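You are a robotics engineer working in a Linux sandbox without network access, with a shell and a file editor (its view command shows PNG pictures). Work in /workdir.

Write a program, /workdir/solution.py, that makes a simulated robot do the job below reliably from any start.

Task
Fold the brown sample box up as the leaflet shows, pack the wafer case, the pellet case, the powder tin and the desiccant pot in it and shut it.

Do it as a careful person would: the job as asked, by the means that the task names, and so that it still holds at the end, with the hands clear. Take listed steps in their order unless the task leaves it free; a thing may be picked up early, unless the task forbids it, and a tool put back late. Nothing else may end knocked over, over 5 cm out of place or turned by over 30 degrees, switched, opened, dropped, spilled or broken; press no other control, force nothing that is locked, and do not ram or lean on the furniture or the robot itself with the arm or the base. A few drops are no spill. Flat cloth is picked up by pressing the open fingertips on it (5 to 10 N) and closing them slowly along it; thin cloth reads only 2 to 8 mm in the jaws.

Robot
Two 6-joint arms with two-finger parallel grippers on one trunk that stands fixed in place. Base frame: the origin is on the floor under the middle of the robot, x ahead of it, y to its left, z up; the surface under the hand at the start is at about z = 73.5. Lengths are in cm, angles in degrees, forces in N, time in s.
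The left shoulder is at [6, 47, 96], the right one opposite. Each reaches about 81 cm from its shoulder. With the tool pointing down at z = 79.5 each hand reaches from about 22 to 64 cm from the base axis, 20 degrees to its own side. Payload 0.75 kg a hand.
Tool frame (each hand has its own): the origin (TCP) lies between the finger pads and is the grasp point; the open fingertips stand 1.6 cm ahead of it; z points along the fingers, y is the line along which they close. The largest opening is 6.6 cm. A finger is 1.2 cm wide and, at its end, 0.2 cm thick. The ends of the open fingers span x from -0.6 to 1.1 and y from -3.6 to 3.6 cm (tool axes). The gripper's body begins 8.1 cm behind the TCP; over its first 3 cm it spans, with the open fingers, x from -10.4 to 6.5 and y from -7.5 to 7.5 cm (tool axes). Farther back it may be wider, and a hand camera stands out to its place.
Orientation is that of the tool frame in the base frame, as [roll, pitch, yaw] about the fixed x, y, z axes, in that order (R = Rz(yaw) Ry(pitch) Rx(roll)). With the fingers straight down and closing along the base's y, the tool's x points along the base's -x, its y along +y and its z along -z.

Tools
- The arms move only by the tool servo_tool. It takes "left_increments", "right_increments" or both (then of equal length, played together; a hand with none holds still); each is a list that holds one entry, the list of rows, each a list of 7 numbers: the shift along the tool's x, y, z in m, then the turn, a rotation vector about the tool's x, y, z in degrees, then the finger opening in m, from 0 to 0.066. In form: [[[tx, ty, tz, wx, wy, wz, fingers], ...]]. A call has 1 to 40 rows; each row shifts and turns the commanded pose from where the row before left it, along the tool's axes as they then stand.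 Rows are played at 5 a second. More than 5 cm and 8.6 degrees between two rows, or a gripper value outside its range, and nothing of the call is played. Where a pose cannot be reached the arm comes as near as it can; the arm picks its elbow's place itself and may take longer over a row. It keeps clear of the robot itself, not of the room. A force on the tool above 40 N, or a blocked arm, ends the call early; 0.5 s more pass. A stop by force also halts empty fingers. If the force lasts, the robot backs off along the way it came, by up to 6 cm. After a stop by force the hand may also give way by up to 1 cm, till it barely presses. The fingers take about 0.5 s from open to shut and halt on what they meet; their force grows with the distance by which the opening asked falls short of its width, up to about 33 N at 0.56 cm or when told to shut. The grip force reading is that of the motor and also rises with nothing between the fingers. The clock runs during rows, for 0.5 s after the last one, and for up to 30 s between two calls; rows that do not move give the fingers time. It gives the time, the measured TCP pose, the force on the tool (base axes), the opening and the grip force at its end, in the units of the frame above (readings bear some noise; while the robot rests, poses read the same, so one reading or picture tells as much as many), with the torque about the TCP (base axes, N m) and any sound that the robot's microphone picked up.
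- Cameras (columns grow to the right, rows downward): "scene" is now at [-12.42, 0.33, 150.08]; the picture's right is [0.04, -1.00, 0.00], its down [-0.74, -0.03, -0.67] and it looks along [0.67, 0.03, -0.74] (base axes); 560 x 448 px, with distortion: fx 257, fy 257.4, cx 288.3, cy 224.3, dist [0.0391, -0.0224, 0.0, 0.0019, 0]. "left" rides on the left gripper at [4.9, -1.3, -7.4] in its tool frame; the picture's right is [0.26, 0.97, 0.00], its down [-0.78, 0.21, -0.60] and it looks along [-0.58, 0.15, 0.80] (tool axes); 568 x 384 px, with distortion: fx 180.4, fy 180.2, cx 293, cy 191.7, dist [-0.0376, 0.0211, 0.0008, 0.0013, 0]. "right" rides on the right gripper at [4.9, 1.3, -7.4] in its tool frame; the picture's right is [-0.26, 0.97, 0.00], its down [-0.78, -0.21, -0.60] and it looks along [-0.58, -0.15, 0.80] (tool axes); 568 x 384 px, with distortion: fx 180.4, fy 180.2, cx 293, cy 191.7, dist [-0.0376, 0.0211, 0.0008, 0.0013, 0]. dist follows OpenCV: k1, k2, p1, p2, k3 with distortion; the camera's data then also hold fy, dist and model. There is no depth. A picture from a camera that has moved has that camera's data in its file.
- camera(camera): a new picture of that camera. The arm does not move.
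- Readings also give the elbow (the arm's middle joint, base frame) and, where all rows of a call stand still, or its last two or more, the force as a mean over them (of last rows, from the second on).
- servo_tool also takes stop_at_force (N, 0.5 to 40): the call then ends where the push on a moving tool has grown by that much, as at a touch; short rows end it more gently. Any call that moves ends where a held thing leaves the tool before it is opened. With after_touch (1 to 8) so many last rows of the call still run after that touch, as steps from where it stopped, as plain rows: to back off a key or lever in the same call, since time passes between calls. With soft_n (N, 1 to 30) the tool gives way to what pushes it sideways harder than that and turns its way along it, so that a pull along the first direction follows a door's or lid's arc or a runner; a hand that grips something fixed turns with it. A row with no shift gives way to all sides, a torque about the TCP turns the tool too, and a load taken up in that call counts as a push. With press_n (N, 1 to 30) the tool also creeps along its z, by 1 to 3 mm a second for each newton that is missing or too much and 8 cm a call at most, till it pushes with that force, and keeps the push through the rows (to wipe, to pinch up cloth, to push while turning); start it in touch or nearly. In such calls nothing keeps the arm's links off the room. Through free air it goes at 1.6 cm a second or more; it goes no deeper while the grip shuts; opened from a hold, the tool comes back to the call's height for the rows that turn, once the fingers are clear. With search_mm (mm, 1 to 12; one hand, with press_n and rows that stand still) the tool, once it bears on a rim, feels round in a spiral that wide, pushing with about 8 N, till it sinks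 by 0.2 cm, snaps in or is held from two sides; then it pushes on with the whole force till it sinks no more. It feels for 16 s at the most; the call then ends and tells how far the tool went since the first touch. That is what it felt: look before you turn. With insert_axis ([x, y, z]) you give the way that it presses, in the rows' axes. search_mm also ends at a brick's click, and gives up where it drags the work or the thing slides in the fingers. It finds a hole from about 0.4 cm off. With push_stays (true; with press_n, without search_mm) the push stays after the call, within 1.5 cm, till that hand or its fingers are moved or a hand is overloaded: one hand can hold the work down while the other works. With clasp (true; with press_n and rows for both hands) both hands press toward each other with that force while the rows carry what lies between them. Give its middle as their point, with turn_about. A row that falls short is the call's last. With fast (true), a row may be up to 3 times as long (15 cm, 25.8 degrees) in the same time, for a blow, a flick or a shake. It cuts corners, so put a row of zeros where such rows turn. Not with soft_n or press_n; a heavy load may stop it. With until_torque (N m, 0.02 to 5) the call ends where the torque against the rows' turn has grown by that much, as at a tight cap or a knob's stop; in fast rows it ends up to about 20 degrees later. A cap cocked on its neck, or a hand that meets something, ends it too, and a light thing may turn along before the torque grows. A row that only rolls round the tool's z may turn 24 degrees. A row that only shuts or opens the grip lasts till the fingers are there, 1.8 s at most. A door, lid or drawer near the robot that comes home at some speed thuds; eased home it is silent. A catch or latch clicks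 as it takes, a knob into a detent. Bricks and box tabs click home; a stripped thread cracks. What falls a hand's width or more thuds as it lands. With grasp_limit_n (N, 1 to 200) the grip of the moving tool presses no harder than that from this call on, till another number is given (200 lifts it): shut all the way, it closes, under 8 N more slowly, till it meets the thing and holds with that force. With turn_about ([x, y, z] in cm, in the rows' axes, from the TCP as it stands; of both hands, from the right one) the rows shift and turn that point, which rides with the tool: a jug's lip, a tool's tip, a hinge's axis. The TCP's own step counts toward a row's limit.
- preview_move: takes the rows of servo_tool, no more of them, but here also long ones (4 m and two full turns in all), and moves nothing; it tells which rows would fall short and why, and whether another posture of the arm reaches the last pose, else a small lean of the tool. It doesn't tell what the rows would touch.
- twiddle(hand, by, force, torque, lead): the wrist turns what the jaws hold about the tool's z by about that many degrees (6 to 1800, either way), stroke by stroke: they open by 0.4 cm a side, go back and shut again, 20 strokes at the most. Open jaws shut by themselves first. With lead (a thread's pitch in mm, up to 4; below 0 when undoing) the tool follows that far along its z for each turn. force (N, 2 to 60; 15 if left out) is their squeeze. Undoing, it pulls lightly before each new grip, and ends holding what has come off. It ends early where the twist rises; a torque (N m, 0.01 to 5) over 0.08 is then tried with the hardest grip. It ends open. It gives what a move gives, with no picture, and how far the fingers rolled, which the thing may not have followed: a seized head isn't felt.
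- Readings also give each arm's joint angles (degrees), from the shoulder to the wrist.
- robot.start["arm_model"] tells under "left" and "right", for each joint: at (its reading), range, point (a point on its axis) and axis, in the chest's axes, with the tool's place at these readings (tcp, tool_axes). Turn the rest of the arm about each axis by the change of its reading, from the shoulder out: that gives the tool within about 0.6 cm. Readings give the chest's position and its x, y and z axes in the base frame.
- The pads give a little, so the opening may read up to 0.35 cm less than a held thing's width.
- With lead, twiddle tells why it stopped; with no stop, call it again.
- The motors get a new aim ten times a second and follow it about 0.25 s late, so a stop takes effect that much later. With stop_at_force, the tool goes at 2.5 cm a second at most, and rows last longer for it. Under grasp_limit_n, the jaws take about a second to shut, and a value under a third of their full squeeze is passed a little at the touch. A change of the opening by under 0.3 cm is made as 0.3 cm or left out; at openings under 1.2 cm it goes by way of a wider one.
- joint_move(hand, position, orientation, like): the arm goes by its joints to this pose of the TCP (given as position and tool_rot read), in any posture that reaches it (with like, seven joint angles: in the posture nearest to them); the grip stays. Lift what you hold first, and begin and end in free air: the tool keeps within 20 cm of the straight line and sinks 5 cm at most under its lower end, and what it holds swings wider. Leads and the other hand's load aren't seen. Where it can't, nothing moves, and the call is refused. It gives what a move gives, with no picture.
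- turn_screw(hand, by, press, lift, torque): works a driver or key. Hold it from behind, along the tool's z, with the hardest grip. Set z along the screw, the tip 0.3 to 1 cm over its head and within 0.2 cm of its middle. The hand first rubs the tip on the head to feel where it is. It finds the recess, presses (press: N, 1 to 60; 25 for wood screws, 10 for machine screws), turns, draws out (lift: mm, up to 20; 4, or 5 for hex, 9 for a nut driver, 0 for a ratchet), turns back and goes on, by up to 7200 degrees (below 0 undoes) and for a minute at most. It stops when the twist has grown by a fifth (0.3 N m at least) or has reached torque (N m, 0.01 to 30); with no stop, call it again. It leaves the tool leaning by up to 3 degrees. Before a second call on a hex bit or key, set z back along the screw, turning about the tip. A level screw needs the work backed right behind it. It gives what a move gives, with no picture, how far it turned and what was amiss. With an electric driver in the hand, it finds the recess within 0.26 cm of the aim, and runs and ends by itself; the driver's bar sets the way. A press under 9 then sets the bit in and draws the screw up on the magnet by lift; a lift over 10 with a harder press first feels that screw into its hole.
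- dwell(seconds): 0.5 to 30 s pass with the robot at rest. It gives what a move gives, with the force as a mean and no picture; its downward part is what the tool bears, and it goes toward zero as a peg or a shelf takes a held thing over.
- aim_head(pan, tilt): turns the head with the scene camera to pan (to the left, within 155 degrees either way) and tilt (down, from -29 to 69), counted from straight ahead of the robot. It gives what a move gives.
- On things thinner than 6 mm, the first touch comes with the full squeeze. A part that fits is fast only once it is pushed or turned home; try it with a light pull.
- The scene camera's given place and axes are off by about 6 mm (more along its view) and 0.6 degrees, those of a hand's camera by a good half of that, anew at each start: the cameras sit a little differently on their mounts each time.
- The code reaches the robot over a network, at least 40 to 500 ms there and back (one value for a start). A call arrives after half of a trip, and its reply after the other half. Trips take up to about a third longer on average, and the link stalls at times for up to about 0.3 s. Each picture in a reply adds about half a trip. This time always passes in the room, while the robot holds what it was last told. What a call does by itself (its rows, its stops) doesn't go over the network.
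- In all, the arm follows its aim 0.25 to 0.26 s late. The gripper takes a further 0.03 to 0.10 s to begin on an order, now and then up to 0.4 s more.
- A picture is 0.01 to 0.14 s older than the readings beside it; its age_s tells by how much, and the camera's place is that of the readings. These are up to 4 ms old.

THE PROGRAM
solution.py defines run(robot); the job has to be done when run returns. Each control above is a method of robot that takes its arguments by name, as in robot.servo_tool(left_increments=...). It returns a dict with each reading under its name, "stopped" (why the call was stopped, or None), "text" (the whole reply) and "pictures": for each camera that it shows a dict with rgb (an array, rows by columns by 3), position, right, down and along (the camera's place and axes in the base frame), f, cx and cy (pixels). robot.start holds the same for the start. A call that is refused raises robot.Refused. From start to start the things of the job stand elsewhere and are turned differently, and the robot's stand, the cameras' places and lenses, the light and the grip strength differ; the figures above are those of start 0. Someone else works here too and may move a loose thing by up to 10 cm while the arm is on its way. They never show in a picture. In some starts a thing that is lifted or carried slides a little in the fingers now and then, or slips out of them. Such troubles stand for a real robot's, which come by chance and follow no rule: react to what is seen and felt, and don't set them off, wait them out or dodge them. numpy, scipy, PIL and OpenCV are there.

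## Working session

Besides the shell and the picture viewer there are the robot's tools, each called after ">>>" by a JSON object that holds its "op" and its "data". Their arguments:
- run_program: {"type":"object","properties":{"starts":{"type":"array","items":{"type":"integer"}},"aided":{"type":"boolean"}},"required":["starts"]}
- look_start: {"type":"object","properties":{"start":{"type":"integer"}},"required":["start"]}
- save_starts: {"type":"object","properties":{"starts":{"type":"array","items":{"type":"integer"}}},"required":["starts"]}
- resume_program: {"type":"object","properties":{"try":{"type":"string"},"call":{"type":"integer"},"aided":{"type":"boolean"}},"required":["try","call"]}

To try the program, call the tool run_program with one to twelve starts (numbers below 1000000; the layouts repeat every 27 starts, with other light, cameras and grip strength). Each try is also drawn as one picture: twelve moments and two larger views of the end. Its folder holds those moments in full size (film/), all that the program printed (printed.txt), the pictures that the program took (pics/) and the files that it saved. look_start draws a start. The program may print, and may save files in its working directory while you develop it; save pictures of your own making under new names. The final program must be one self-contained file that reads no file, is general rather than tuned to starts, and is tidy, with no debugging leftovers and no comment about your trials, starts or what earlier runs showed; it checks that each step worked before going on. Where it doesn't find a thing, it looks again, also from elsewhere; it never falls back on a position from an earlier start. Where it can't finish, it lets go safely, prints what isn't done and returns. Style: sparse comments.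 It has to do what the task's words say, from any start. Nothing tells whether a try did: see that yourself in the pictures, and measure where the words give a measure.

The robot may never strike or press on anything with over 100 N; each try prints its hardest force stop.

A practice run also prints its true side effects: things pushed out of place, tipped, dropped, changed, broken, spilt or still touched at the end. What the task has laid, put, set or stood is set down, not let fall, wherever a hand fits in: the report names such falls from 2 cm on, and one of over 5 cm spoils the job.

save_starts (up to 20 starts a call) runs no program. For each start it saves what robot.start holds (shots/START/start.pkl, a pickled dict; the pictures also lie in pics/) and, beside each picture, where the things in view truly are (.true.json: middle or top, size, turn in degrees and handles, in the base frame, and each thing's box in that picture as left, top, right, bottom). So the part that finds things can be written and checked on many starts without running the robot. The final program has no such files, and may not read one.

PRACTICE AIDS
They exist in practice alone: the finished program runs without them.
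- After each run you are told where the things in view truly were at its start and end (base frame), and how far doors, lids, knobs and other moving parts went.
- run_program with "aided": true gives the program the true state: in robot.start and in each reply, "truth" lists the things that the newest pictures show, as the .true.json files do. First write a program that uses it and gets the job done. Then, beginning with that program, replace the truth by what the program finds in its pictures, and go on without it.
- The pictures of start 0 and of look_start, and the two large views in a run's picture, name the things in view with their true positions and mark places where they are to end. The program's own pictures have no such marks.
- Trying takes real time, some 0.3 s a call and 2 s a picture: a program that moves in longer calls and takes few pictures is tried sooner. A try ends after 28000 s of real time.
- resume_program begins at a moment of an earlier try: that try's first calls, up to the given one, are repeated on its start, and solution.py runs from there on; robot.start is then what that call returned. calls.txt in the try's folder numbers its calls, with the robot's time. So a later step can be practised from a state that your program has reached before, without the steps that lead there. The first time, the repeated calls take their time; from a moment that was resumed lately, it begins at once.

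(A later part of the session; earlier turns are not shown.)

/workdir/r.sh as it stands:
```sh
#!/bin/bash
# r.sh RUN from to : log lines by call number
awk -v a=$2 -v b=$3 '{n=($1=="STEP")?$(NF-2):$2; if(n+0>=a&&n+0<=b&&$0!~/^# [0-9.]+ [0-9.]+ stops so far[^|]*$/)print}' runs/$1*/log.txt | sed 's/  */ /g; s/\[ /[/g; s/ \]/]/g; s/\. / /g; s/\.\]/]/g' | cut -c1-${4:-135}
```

```bash
cd /workdir && cat exp10.py | head -50; grep -n "CAL" dev.py | cut -c1-400 | head
```

```text
def main(robot):
    s=which(robot); B=devbody(robot,s); L,R=B.left,B.right
    c,yaw,_=truth(robot.start)
    def P(u,v,h): return np.r_[c[:2],TABLE]+rz(yaw)@[u,v,h]
    def V(*a): return rz(yaw)@a
    def T(t,l=0): return rz(yaw)@ry(t)@tool([0,sin(l),-cos(l)],np.array([-1.,0,0]))
    v=-3; G=8; D=20
    k=dict(point=(0,-3.3,1.6))
    B.move((R,[Way(P(-6.9,v,8),T(-4),6.6,**k),Way(P(-6.9,v,1.5),**k)]))
    B.move((R,[Way(P(-6.9,v,.2),step=.5,**k),Way(push=[0,0,-D],rows=4,**k)]))
    B.move((R,[Way(push=[0,0,-D],gap=4.5,rows=4,**k)]),grasp_limit_n=G)
    c,yaw,_=snap(robot,'right','closed')
    k=dict(point=(0,-R.opening/2,1.6))
    for t in (15,28):
        B.move((R,[Way(R=T(t),push=[0,0,-D],rows=4,**k)]))
        snap(robot,'right','tilt %d'%t)
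    B.move((R,[Way(rows=2,**k),Way(P(-8,v,1),gap=6.6,rows=3,**k),Way(P(-10,v,5),T(0),**k)]),grasp_limit_n=200)
    c,yaw,a=snap(robot,'right','released')
    if 0<a.get('Lside',99)<5: return
    RL=tool(V(0,-.85,-1),V(1,0,0)); RR=T(-30,0)
    k=dict(point=(0,3.3,1.6))
    def A(a,r): return P(-8.1-r*cos(a),v,r*sin(a))
    B.move((L,[Way(P(2,5,8),RL,6.6),Way(P(2,5,1.5))]),(R,[Way(P(-14,v,6),RR,6.6,**k)]))
    B.move((L,[Way(P(2,5,.35),step=.5),Way(push=[0,0,-15],rows=4)]))
    B.move((R,[Way(P(-14,v,1),**k),Way(P(-14,v,0),push=[0,0,-1],step=.5,**k),Way(P(-12.2,v,0),push=V(1.5,0,-1),step=.5,**k)]))
    snap(robot,'right','under')
    RF=tool(V(.2,.45,-1),V(-1,0,0))
    B.move((R,[Way(A(15,3.9),step=.5,**k),Way(A(35,3.7),step=.6,**k),Way(A(60,3.5),RF,step=.6,**k)]))
    snap(robot,'right','60')
    for top in (60,90,120,150,170):
        B.move((R,[Way(A(a,3.5),step=.9,**k) for a in np.linspace(60,top,6)]))
        snap(robot,'right','top %d'%top)
        B.move((R,[Way(A(a,3.5),step=1.5,**k) for a in np.linspace(top,10,6)]))
        snap(robot,'right','released')
        B.move((R,[Way(A(35,3.5),**k)]))
    B.move((R,[Way(A(10,3.5),**k)]))
    robot.dwell(seconds=10); snap(robot,'right','10s')
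    B.move((R,[Way(P(-14,v,2),**k),Way(P(-14,v,9),**k)]))
    snap(robot,'left')
    robot.dwell(seconds=20); snap(robot,'scene','30s')
25:CAL={(5,'left'):[0.09,0.3,0.08,-0.93,-1.25,3.26,0.09,0.27,0.04,-0.21,-0.17,-0.07,-0.49,-0.17,-0.02,0.2,-0.3,0],
78:            for a in (B.left,B.right): a.error=np.array(CAL[which(robot),a.name],float)
```

```bash
cd /workdir && for s in 54 55 58 69; do echo == $s; grep -a -B1 -A2 "stopped in row" runs/036_start$s/log.txt | grep -av "^FAIL\|^--\|^# [0-9]* [0-9.]* stops so far: ., the hardest at 40 N$" | sed 's/  */ /g; s/\[ /[/g; s/ \]/]/g; s/\. / /g; s/\.\]/]/g; s/stops so far.*| stopped//' | cut -c1-118 | sed 's/: the force on.*//' | grep -av "^STEP" | head -16; done
```

```text
== 54
 : 168 nS=74
# 169 417.3  in row 3 (left hand)
  169 417.3 l aim [0 -13.65 0.32] err [0.05 -1.8 -0.21] push [0 -3 -22] F [2 0 5] gap 6.14 0.0
  192 471.6 l aim [-0 -14.26 0.26] err [-0.13 -1.27 -0.14] push [0 -3 -22] F [-6 11 35] gap 6.6 1.1
# 193 473.0  in row 3 (left hand)
  193 473.0 l aim [-0 -13.65 0.32] err [-0 -1.65 -0.22] push [0 -3 -22] F [5 -5 0] gap 6.33 0.0
LOOK 229 3 0.81 [41.6 2.7 1.2] d [0 0.2 0.2] front=1/-0 top=-1/1 inner=-1/-0 nS=76/60 nFE=88/80
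# 230 566.4  in row 16 (left hand)
  230 566.4 l aim [3.5 -6.69 10.19] err [0.8 -10.28 -9.01] push [0 -2 -0] F [1 -1 -1] gap 3.96 0.0
  241 597.7 l aim [0 -14.26 0.26] err [-0.19 -1.11 -0.18] push [0 -3 -22] F [-2 7 35] gap 6.6 0.6
# 242 599.0  in row 3 (left hand)
  242 599.0 l aim [-0 -13.65 0.32] err [0.05 -1.39 -0.23] push [0 -3 -22] F [7 -6 2] gap 6.28 0.1
== 55
# 61 114.3  in row 13 (right hand)
  61 114.3 l aim [-4 20 0.35] err [-0.12 1.86 -0.16] push [0 0 -10] F [2 1 -0] gap 0.0 2.9
  61 114.3 r aim [-4 -10.5 0.35] err [0.44 -0.82 0.46] push [0 0 -10] F [0 -1 2] gap 1.43 0.1
# 71 135.9  in row 13 (left hand)
  71 135.9 l aim [-4 20 0.35] err [0.03 2.07 -0.2] push [0 0 -10] F [-3 0 5] gap 0.0 0.0
  71 135.9 r aim [-4 -10.5 0.35] err [0.78 -1.34 -0.04] push [0 0 -10] F [-7 -8 2] gap 0.0 28.0
 : 71 top=7
== 58
  45 77.5 r aim [-4 -10.5 0.35] err [0.23 -1.4 -0.15] push [0 0 -10] F [-1 -5 19] gap 0.0 16.9
# 46 79.5  in row 6 (left hand)
  46 79.5 l aim [9.8 10.12 0.35] err [-4.83 8.3 0.07] push [4 -2 -10] F [6 -4 3] gap 0.95 0.1
  46 79.5 r aim [-12.8 -11.88 0.35] err [7.58 -0.23 0.24] push [-4 -3 -10] F [-9 -5 3] gap 0.0 17.3
  108 230.0 l aim [2 5 0.35] err [-0.03 -0.02 -0.21] push [0 0 -18] F [2 -2 24] gap 0.0 22.9
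# 109 237.4  in row 32 (right hand)
  109 237.4 r aim [-2.68 -4.5 1.85] err [0.25 -0.82 0.61] push [5 -0 -13] F [-0 -1 5] gap 4.02 0.8
 : 109 nS=148 nFE=-32 nBE=-32
== 69
  45 79.3 r aim [-0.76 -10.5 0.35] err [0.18 -0.97 0.2] push [0 0 -10] F [-8 -11 28] gap 2.18 2.1
# 46 81.4  in row 6 (left hand)
  46 81.4 l aim [9.37 12.57 0.35] err [-4.04 6.63 0.16] push [4 -4 -10] F [4 -2 0] gap 0.0 0.0
  46 81.4 r aim [-0.22 -16.77 0.35] err [0.3 3.71 -0.03] push [1 -5 -10] F [-5 -4 1] gap 0.0 26.0
  56 102.5 r aim [-1.88 -10.5 0.35] err [0.22 -1.01 0.11] push [0 0 -10] F [-9 -13 27] gap 1.91 1.0
# 57 106.0  in row 13 (left hand)
  57 106.0 l aim [6.86 12.84 0.35] err [0.27 0.97 0.16] push [3 -4 -10] F [3 -1 0] gap 0.0 0.0
  57 106.0 r aim [-2.42 -16.59 0.35] err [0.18 -0.2 -0.08] push [0 -5 -10] F [-4 -3 3] gap 0.04 0.1
  182 443.6 r aim [-0 -14.26 0.26] err [0.03 -0.95 -0.2] push [0 3 -22] F [-7 -11 32] gap 6.59 0.5
# 183 445.0  in row 3 (right hand)
  183 445.0 r aim [-0 -13.65 0.32] err [0.11 -1.51 -0.27] push [0 3 -22] F [-1 -1 5] gap 6.36 0.0
LOOK 201 3 0.68 [43.3 -7 -7.2] d [0.5 0.1 -0.2] front=1/-0 top=-1/0 inner=4/5 nS=78/47 nFE=91/82
# 202 493.9  in row 16 (right hand)
  202 493.9 r aim [3.5 -6.69 10.19] err [0.67 -10.33 -9.12] push [0 2 -0] F [-2 1 0] gap 4.02 0.1
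LOOK 220 3 0.76 [43 -6.2 -5.5] d [0.5 0 -0.5] front=0/-0 top=0/1 inner=5/5 nS=78/58 nFE=91/82
# 221 542.6  in row 16 (right hand)
```

```bash
cd /workdir && ./r.sh 036_start55 57 82 125; ./r.sh 036_start69 44 64 125
```

```text
  57 108.5 l aim [-5 24 12] err [-0.15 0.01 -0.3] push [0 0 0] F [-6 -0 0] gap 6.59 0.1
  57 108.5 r aim [-5 -12 12] err [-0.51 -0.16 -0.91] push [0 0 0] F [-8 -12 0] gap 6.59 0.0
LOOK 60 3 0.95 [46.9 20.2 -0.4] d [0.2 0.4 0.6]
STEP fold_side -1 call 60 t 108.5
# 61 114.3 stops so far: 1, the hardest at 40 N | stopped in row 13 (right hand): the force on the tool passed its limit at 4
  61 114.3 l aim [-4 20 0.35] err [-0.12 1.86 -0.16] push [0 0 -10] F [2 1 -0] gap 0.0 2.9
  61 114.3 r aim [-4 -10.5 0.35] err [0.44 -0.82 0.46] push [0 0 -10] F [0 -1 2] gap 1.43 0.1
STEP regroup call 61 t 114.3
  62 117.0 l aim [-4.16 23.79 6.92] err [0.08 0.03 0.22] push [0 0 0] F [-0 -0 -4] gap 1.49 0.1
  62 117.0 r aim [-4.34 -14.17 7.16] err [-0.08 0.27 0.24] push [0 0 0] F [7 10 -2] gap 2.94 0.0
STEP make_room call 62 t 117.0
  63 121.2 l aim [-15.08 26.66 22.5] err [-0.34 0.29 0.35] push [0 0 0] F [5 0 0] gap 6.56 0.1
  63 121.2 r aim [-14.36 -67.34 22.5] err [-0.09 -0.23 0.12] push [0 0 0] F [5 -1 -1] gap 6.59 0.0
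LOOK 66 1 0.91 [47.7 21.2 -0.4] d [0.2 0.4 0.6] nS=0/0 nFE=6/-0 nBE=0/0
 find 66 pel 0.71 [34.2 54] d [-0.2 0 0.9]
 find 66 des 0.74 [38.4 -33.4] d [0.6 0.7 1]
 find 66 waf 0.73 [44 57.4] d [-0 -0.3 0.9]
 find 66 pow 0.74 [51.8 -29.8] d [0.6 0.7 1]
  67 129.8 l aim [-5 24 12] err [-0.18 -0.08 -0.26] push [0 0 0] F [-5 -1 1] gap 6.56 0.0
  67 129.8 r aim [-5 -12 12] err [-0.42 -0.4 -1.03] push [0 0 0] F [-9 -11 1] gap 6.59 0.1
LOOK 70 3 0.95 [47.7 21.3 -0.4] d [0.2 0.5 0.6] nS=0/0 nFE=4/-0 nBE=0/0
STEP fold_side -1 call 70 t 129.8
# 71 135.9 stops so far: 2, the hardest at 40 N | stopped in row 13 (left hand): the force on the tool passed its limit at 40
  71 135.9 l aim [-4 20 0.35] err [0.03 2.07 -0.2] push [0 0 -10] F [-3 0 5] gap 0.0 0.0
  71 135.9 r aim [-4 -10.5 0.35] err [0.78 -1.34 -0.04] push [0 0 -10] F [-7 -8 2] gap 0.0 28.0
 : 71 top=7
STEP regroup call 71 t 135.9
  72 138.7 l aim [-4.04 24 6.87] err [0.28 -0.06 0.32] push [0 0 0] F [-0 -0 -6] gap 1.49 0.0
  72 138.7 r aim [-3.86 -15.35 6.33] err [0.01 0.06 0.06] push [0 0 0] F [11 12 -4] gap 1.49 0.8
 : 72 top=1
STEP make_room call 72 t 138.7
  73 142.6 l aim [-15.81 25.62 22.5] err [0.03 0.36 0.24] push [0 0 0] F [6 0 1] gap 6.59 0.0
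  73 142.6 r aim [-15.23 -68.38 22.5] err [-0.08 0.05 0.06] push [0 0 0] F [5 -0 1] gap 6.59 0.0
 : 73 front=4 back=3 lid=3
LOOK 76 1 0.00 [47.7 21.3 -0.4] d [13.8 61.6 -1.4] nS=0/0 nFE=4/0 nBE=0/0
LOOK 76 1 0.20 [45.9 -53 19.5] d [12 -12.7 18.5] nS=0/0 nFE=4/0 nBE=0/0
LOOK 79 1 0.00 [47.7 21.3 -0.4] d [13.8 61.6 -1.4] nS=0/0 nFE=4/0 nBE=0/0
LOOK 79 1 0.31 [43.1 -44.9 19.5] d [9.2 -4.6 18.5] nS=0/0 nFE=4/0 nBE=0/0
LOOK 82 1 0.00 [47.7 21.3 -0.4] d [13.7 61.6 -1.4] nS=0/0 nFE=4/0 nBE=0/0
LOOK 82 1 0.26 [44 -47.4 19.8] d [10 -7.1 18.8] nS=0/0 nFE=4/0 nBE=0/0
STEP regroup call 82 t 151.9
LOOK 44 3 0.93 [41.1 3.1 9.2] d [0.5 -0 0.2]
STEP fold_side -1 call 44 t 73.5
  45 79.3 l aim [4 20 0.35] err [0.02 0.34 -0.02] push [0 0 -10] F [-2 2 23] gap 0.0 26.5
  45 79.3 r aim [-0.76 -10.5 0.35] err [0.18 -0.97 0.2] push [0 0 -10] F [-8 -11 28] gap 2.18 2.1
# 46 81.4 stops so far: 1, the hardest at 40 N | stopped in row 6 (left hand): the force on the tool passed its limit at 40 N
  46 81.4 l aim [9.37 12.57 0.35] err [-4.04 6.63 0.16] push [4 -4 -10] F [4 -2 0] gap 0.0 0.0
  46 81.4 r aim [-0.22 -16.77 0.35] err [0.3 3.71 -0.03] push [1 -5 -10] F [-5 -4 1] gap 0.0 26.0
STEP regroup call 46 t 81.4
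  47 84.2 l aim [5.28 21.27 7.2] err [0.14 0.05 0.14] push [0 0 0] F [7 -3 -4] gap 1.48 0.0
  47 84.2 r aim [0.06 -15.04 7.03] err [0.01 0.27 -0.02] push [0 0 0] F [7 7 -4] gap 1.48 0.0
STEP make_room call 47 t 84.2
  48 87.4 l aim [-1.9 44.8 22.5] err [0.07 0.11 0.38] push [0 0 0] F [6 -1 1] gap 6.59 0.1
  48 87.4 r aim [-17 -47.98 22.5] err [0.09 0.26 0.16] push [0 0 0] F [5 0 1] gap 6.59 0.1
LOOK 51 1 0.88 [42.2 3.3 8.8] d [0.5 0 -0.2] nS=0/0 nFE=0/0 nBE=9/0
 find 51 pel 0.67 [41.8 45.4] d [0.1 -0.2 0.9]
 find 51 des 0.79 [38.4 -33.6] d [0.6 0.4 1]
 find 51 waf 0.67 [54 37.6] d [-0 -0.2 0.9]
 find 51 pow 0.70 [71 -23.2] d [0.2 0.4 1]
  52 96.2 l aim [1 24 12] err [-0.19 0.19 -0.29] push [0 0 0] F [-6 2 2] gap 6.59 0.0
  52 96.2 r aim [-4.06 -12 12] err [-0.29 0.04 -0.45] push [0 0 0] F [-5 -4 0] gap 6.59 0.1
LOOK 55 3 0.92 [42.3 3.3 8.8] d [0.6 -0 -0.2] nS=0/0 nFE=0/0 nBE=9/0
STEP fold_side -1 call 55 t 96.2
  56 102.5 l aim [2.79 20 0.35] err [0.07 0.2 -0.02] push [0 0 -10] F [1 1 20] gap 0.0 26.1
  56 102.5 r aim [-1.88 -10.5 0.35] err [0.22 -1.01 0.11] push [0 0 -10] F [-9 -13 27] gap 1.91 1.0
# 57 106.0 stops so far: 2, the hardest at 40 N | stopped in row 13 (left hand): the force on the tool passed its limit at 40
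  57 106.0 l aim [6.86 12.84 0.35] err [0.27 0.97 0.16] push [3 -4 -10] F [3 -1 0] gap 0.0 0.0
  57 106.0 r aim [-2.42 -16.59 0.35] err [0.18 -0.2 -0.08] push [0 -5 -10] F [-4 -3 3] gap 0.04 0.1
STEP regroup call 57 t 106.0
  58 108.6 l aim [7.05 15.87 7.2] err [0.02 0.22 0.02] push [0 0 0] F [8 -5 -4] gap 1.48 0.0
  58 108.6 r aim [-2.24 -18.79 6.97] err [0.21 0.11 0.06] push [0 0 0] F [7 5 -4] gap 1.52 0.1
STEP make_room call 58 t 108.6
  59 111.7 l aim [-3.46 44.79 22.5] err [-0.13 0.2 0.36] push [0 0 0] F [7 0 1] gap 6.59 0.1
  59 111.7 r aim [-17.84 -48.1 22.5] err [0.13 0.18 0.21] push [0 0 0] F [5 0 0] gap 6.59 0.0
LOOK 62 1 0.91 [44.3 -0.6 1.5] d [0.4 0.1 -0.5] nS=0/0 nFE=0/-0 nBE=5/0
 find 62 pel 0.67 [41.8 45.4] d [0.1 -0.2 0.9]
 find 62 des 0.79 [38.4 -33.6] d [0.6 0.4 1]
 find 62 waf 0.67 [54 37.6] d [-0 -0.2 0.9]
 find 62 pow 0.70 [71 -23.2] d [0.2 0.4 1]
  63 120.5 l aim [-3.69 24 12] err [-0.08 0.12 -0.29] push [0 0 0] F [-6 2 0] gap 6.59 0.1
  63 120.5 r aim [-4.65 -12 12] err [-0.15 -0.13 -0.31] push [0 0 0] F [-4 -3 1] gap 6.59 0.0
```

```bash
cd /workdir && ./r.sh 036_start54 165 170 125; ./r.sh 036_start54 202 211 125; sed -n 1,30p sim.py | cut -c1-260 | grep -n friction
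```

```text
LOOK 165 3 0.96 [41.9 5.8 5.7] d [0 0.2 0.7] nS=76/77 nFE=88/81 fS=75/74 fFE=83/83
STEP lock_front call 165 t 399.0
  166 402.8 l aim [0 -17 10] err [-0.07 -0.21 -0.24] push [0 0 0] F [-5 4 1] gap 6.58 0.0
  167 412.1 r aim [-8.2 0.5 0.6] err [-0.29 -0.11 0.35] push [0 0 -18] F [-4 -7 28] gap 0.18 26.0
  168 415.9 l aim [0 -14.26 0.26] err [-0.11 -1.25 -0.16] push [0 -3 -22] F [-7 10 32] gap 6.6 1.1
 : 168 nS=74
# 169 417.3 stops so far: 1, the hardest at 40 N | stopped in row 3 (left hand): the force on the tool passed its limit at 40
  169 417.3 l aim [0 -13.65 0.32] err [0.05 -1.8 -0.21] push [0 -3 -22] F [2 0 5] gap 6.14 0.0
STEP regroup call 169 t 417.3
  170 420.4 l aim [0.18 -15.68 7.1] err [0.01 0.1 0.21] push [0 0 0] F [3 -3 -3] gap 6.6 0.1
  170 420.4 r aim [-9.74 4.21 6.33] err [0.37 -0.96 3.09] push [0 0 0] F [2 4 -5] gap 1.63 0.0
STEP make_room call 170 t 420.4
  202 491.6 l aim [-0 -17 10] err [0.08 -0.13 -0.28] push [0 0 0] F [-6 2 1] gap 6.37 0.1
  203 500.6 r aim [-8.2 0.5 0.6] err [0.02 -0.93 1.63] push [0 0 -18] F [1 0 2] gap 0.0 18.0
  204 504.4 l aim [-0 -14.26 0.26] err [-0.02 -1.21 -0.17] push [0 -3 -22] F [-4 8 34] gap 6.46 4.0
  205 507.9 l aim [-0 -13.65 0.32] err [0.2 -0.83 0.01] push [0 -3 -22] F [-10 12 29] gap 5.43 6.5
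 : 205 top=3
  206 510.7 l aim [-0 -13.45 1.26] err [0.21 -0.76 0.01] push [0 -3 -22] F [-10 14 29] gap 5.31 6.5
 : 206 top=14 inner=14
  207 512.8 l aim [-0 -15.82 2.68] err [-0.22 -0 -0.64] push [0 0 0] F [7 -7 -4] gap 6.03 0.1
 : 207 top=1 inner=-0
  208 515.5 l aim [-1.17 -12 12] err [-0.12 -0.14 -0.47] push [0 0 0] F [6 -3 -3] gap 6.03 0.0
LOOK 211 3 0.79 [42 4.7 2.8] d [0 0.3 0.8] front=-1/-0 top=-1/1 inner=3/-0 nS=76/58 nFE=88/80
15:        s=''.join(f'<geom name="{n}{i or ""}" {mesh(n+str(i),[(u,v,z) for u,v in o for z in(-CARD/2,CARD/2)])} density="220" friction="{MU}" rgba=".8 .62 .4 1" solref="0.004 1" solimp=".95 .99 .0005"/>' for i,o in enumerate(O))+''.join(panel(k) for k in PANELS
18:        return f'<body name="{n}"><joint name="{n}" pos="{pt[0]/100} {pt[1]/100} 0" axis="{ax[0]} {ax[1]} 0" stiffness="{k*57.3}" frictionloss="{k*5.3}" solreffriction="0.003 1" solimpfriction=".99 .999 .001" damping="{k*2}" armature="3e-5"/>{s}</body>'
20:        g=lambda nm,t,c='.45 .5 .6 1' if s>0 else '.45 .6 .45 1',fr=.6:f'<geom name="{n} {nm}" {t} rgba="{c}" priority="2" friction="{fr}" mass=".15" solref="0.004 1" solimp=".95 .99 .0005"/>'
22:        J=lambda j,ax:f'<joint name="{n}{j}" axis="{ax}" damping="{STIFFNESS[j]*57.3*.12}" armature="{STIFFNESS[j]*.05}" frictionloss="{STIFFNESS[j]*DEAD_BAND[j]}" solreffriction="0.004 1" solimpfriction=".99 .999 .001"/>'
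```

```bash
cd /workdir && for r in 023_start10 023_start23 025_start10 026_start10 027_start10 030_start10; do grep -a -A5 "TRUTH pinched" runs/$r/log.txt | grep -a TRUTH | sed 's/.*TRUTH //; s/\[.*\] [-0-9.]* 0//' | sed -E 's/[LR](bear|fear)=[-0-9]+ ?//g' | cut -c1-90 | head -8; done; ./r.sh 036_start54 120 128 | grep -a "^ :\|LOOK\|gap 5"; grep -a "^ : .*top=" runs/036_start{54,69}/log.txt -h | head -20
```

```text
pinched False  Rside=9
_started  Rside=9
pinched False  Rside=33
_started  Rside=15
pinched False  Rside=39
_started  Rside=17
pinched True  Lside=32 
_started  Lside=12 
pinched False 
_started 
pinched False  Rside=9
_started  Rside=9
pinched True  Rside=29
_started  Rside=14
pinched True  Lside=36 
_started  Lside=13 
pinched  Lside=81 Rside=70 Wtop=15 innerW=19
_started  Lside=81 Rside=70 Wtop=2 innerW=5
up  Lside=78 Rside=70 Wtop=10 fW=69 innerW=12
pinched  Lside=74 Rside=67 Wtop=15 innerW=19
_started  Lside=73 Rside=67 innerW=5
up  Lside=74 Rside=67 Wtop=10 fW=68 innerW=12
pinched  Lside=80 Rside=76 Rwing=36 Wtop=43 innerW=55
_started  Lside=80 Rside=76 Rwing=14 innerW=55
pinched  Lside=74 Rside=67 Wtop=15 innerW=19
_started  Lside=73 Rside=67 Wtop=2 innerW=5
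up  Lside=74 Rside=67 Wtop=10 fW=75 innerW=13
pinched  Lside=80 Rside=77 Rwing=36 innerW=60
_started  Lside=80 Rside=77 Rwing=14 innerW=60
pinched  Lside=80 Lwing=36 Rside=76 innerW=60
_started  Lside=80 Lwing=14 Rside=76 innerW=60
pinched  Lside=91 Rside=89 Rwing=36 Wtop=87 fW=89 innerW=92
_started  Lside=91 Rside=89 Rwing=14 Wtop=87 fW=89 innerW=92
pinched  Lside=91 Lwing=36 Rside=89 Wtop=87 fW=89 innerW=92
_started  Lside=91 Lwing=14 Rside=89 Wtop=87 fW=89 innerW=92
pinched  Lside=91 Lwing=94 Rside=89 Rwing=95 Wtop=87 flap=36
_started  Lside=91 Lwing=94 Rside=89 Wtop=87 flap=14 innerW=92
LOOK 120 3 0.94 [40.4 5.7 7.3] d [0.1 0.2 0.3] fS=2/3 fFE=0/0 fBE=0/0
  122 277.2 l aim [8.92 -5.5 0.32] err [0.71 -0.46 -0.06] push [-3 -0 -22] F [8 -0 18] gap 5.52 7.0
  123 279.9 l aim [8.72 -5.5 1.31] err [0.57 -0.41 -0.06] push [-3 -0 -22] F [11 -5 16] gap 5.38 4.9
 : 123 fS=29
 : 124 fS=10
LOOK 128 3 0.94 [39.8 5.5 8.3] d [0.1 0.2 0.3] fS=9/10 fFE=0/0 fBE=0/0
 : 205 top=3
 : 206 top=14 inner=14
 : 207 top=1 inner=-0
 : 255 top=12 inner=14
 : 256 top=1 inner=0
 : 195 top=4 inner=3
 : 196 top=15 inner=20
 : 197 top=0 inner=5
 : 214 top=3
 : 215 top=14 inner=19
 : 216 top=1 inner=5
 : 234 top=14 inner=19
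 : 235 top=1 inner=5
 : 252 top=13 inner=20
 : 253 top=1 inner=6
 : 270 top=13 inner=21
 : 271 top=1 inner=6
```

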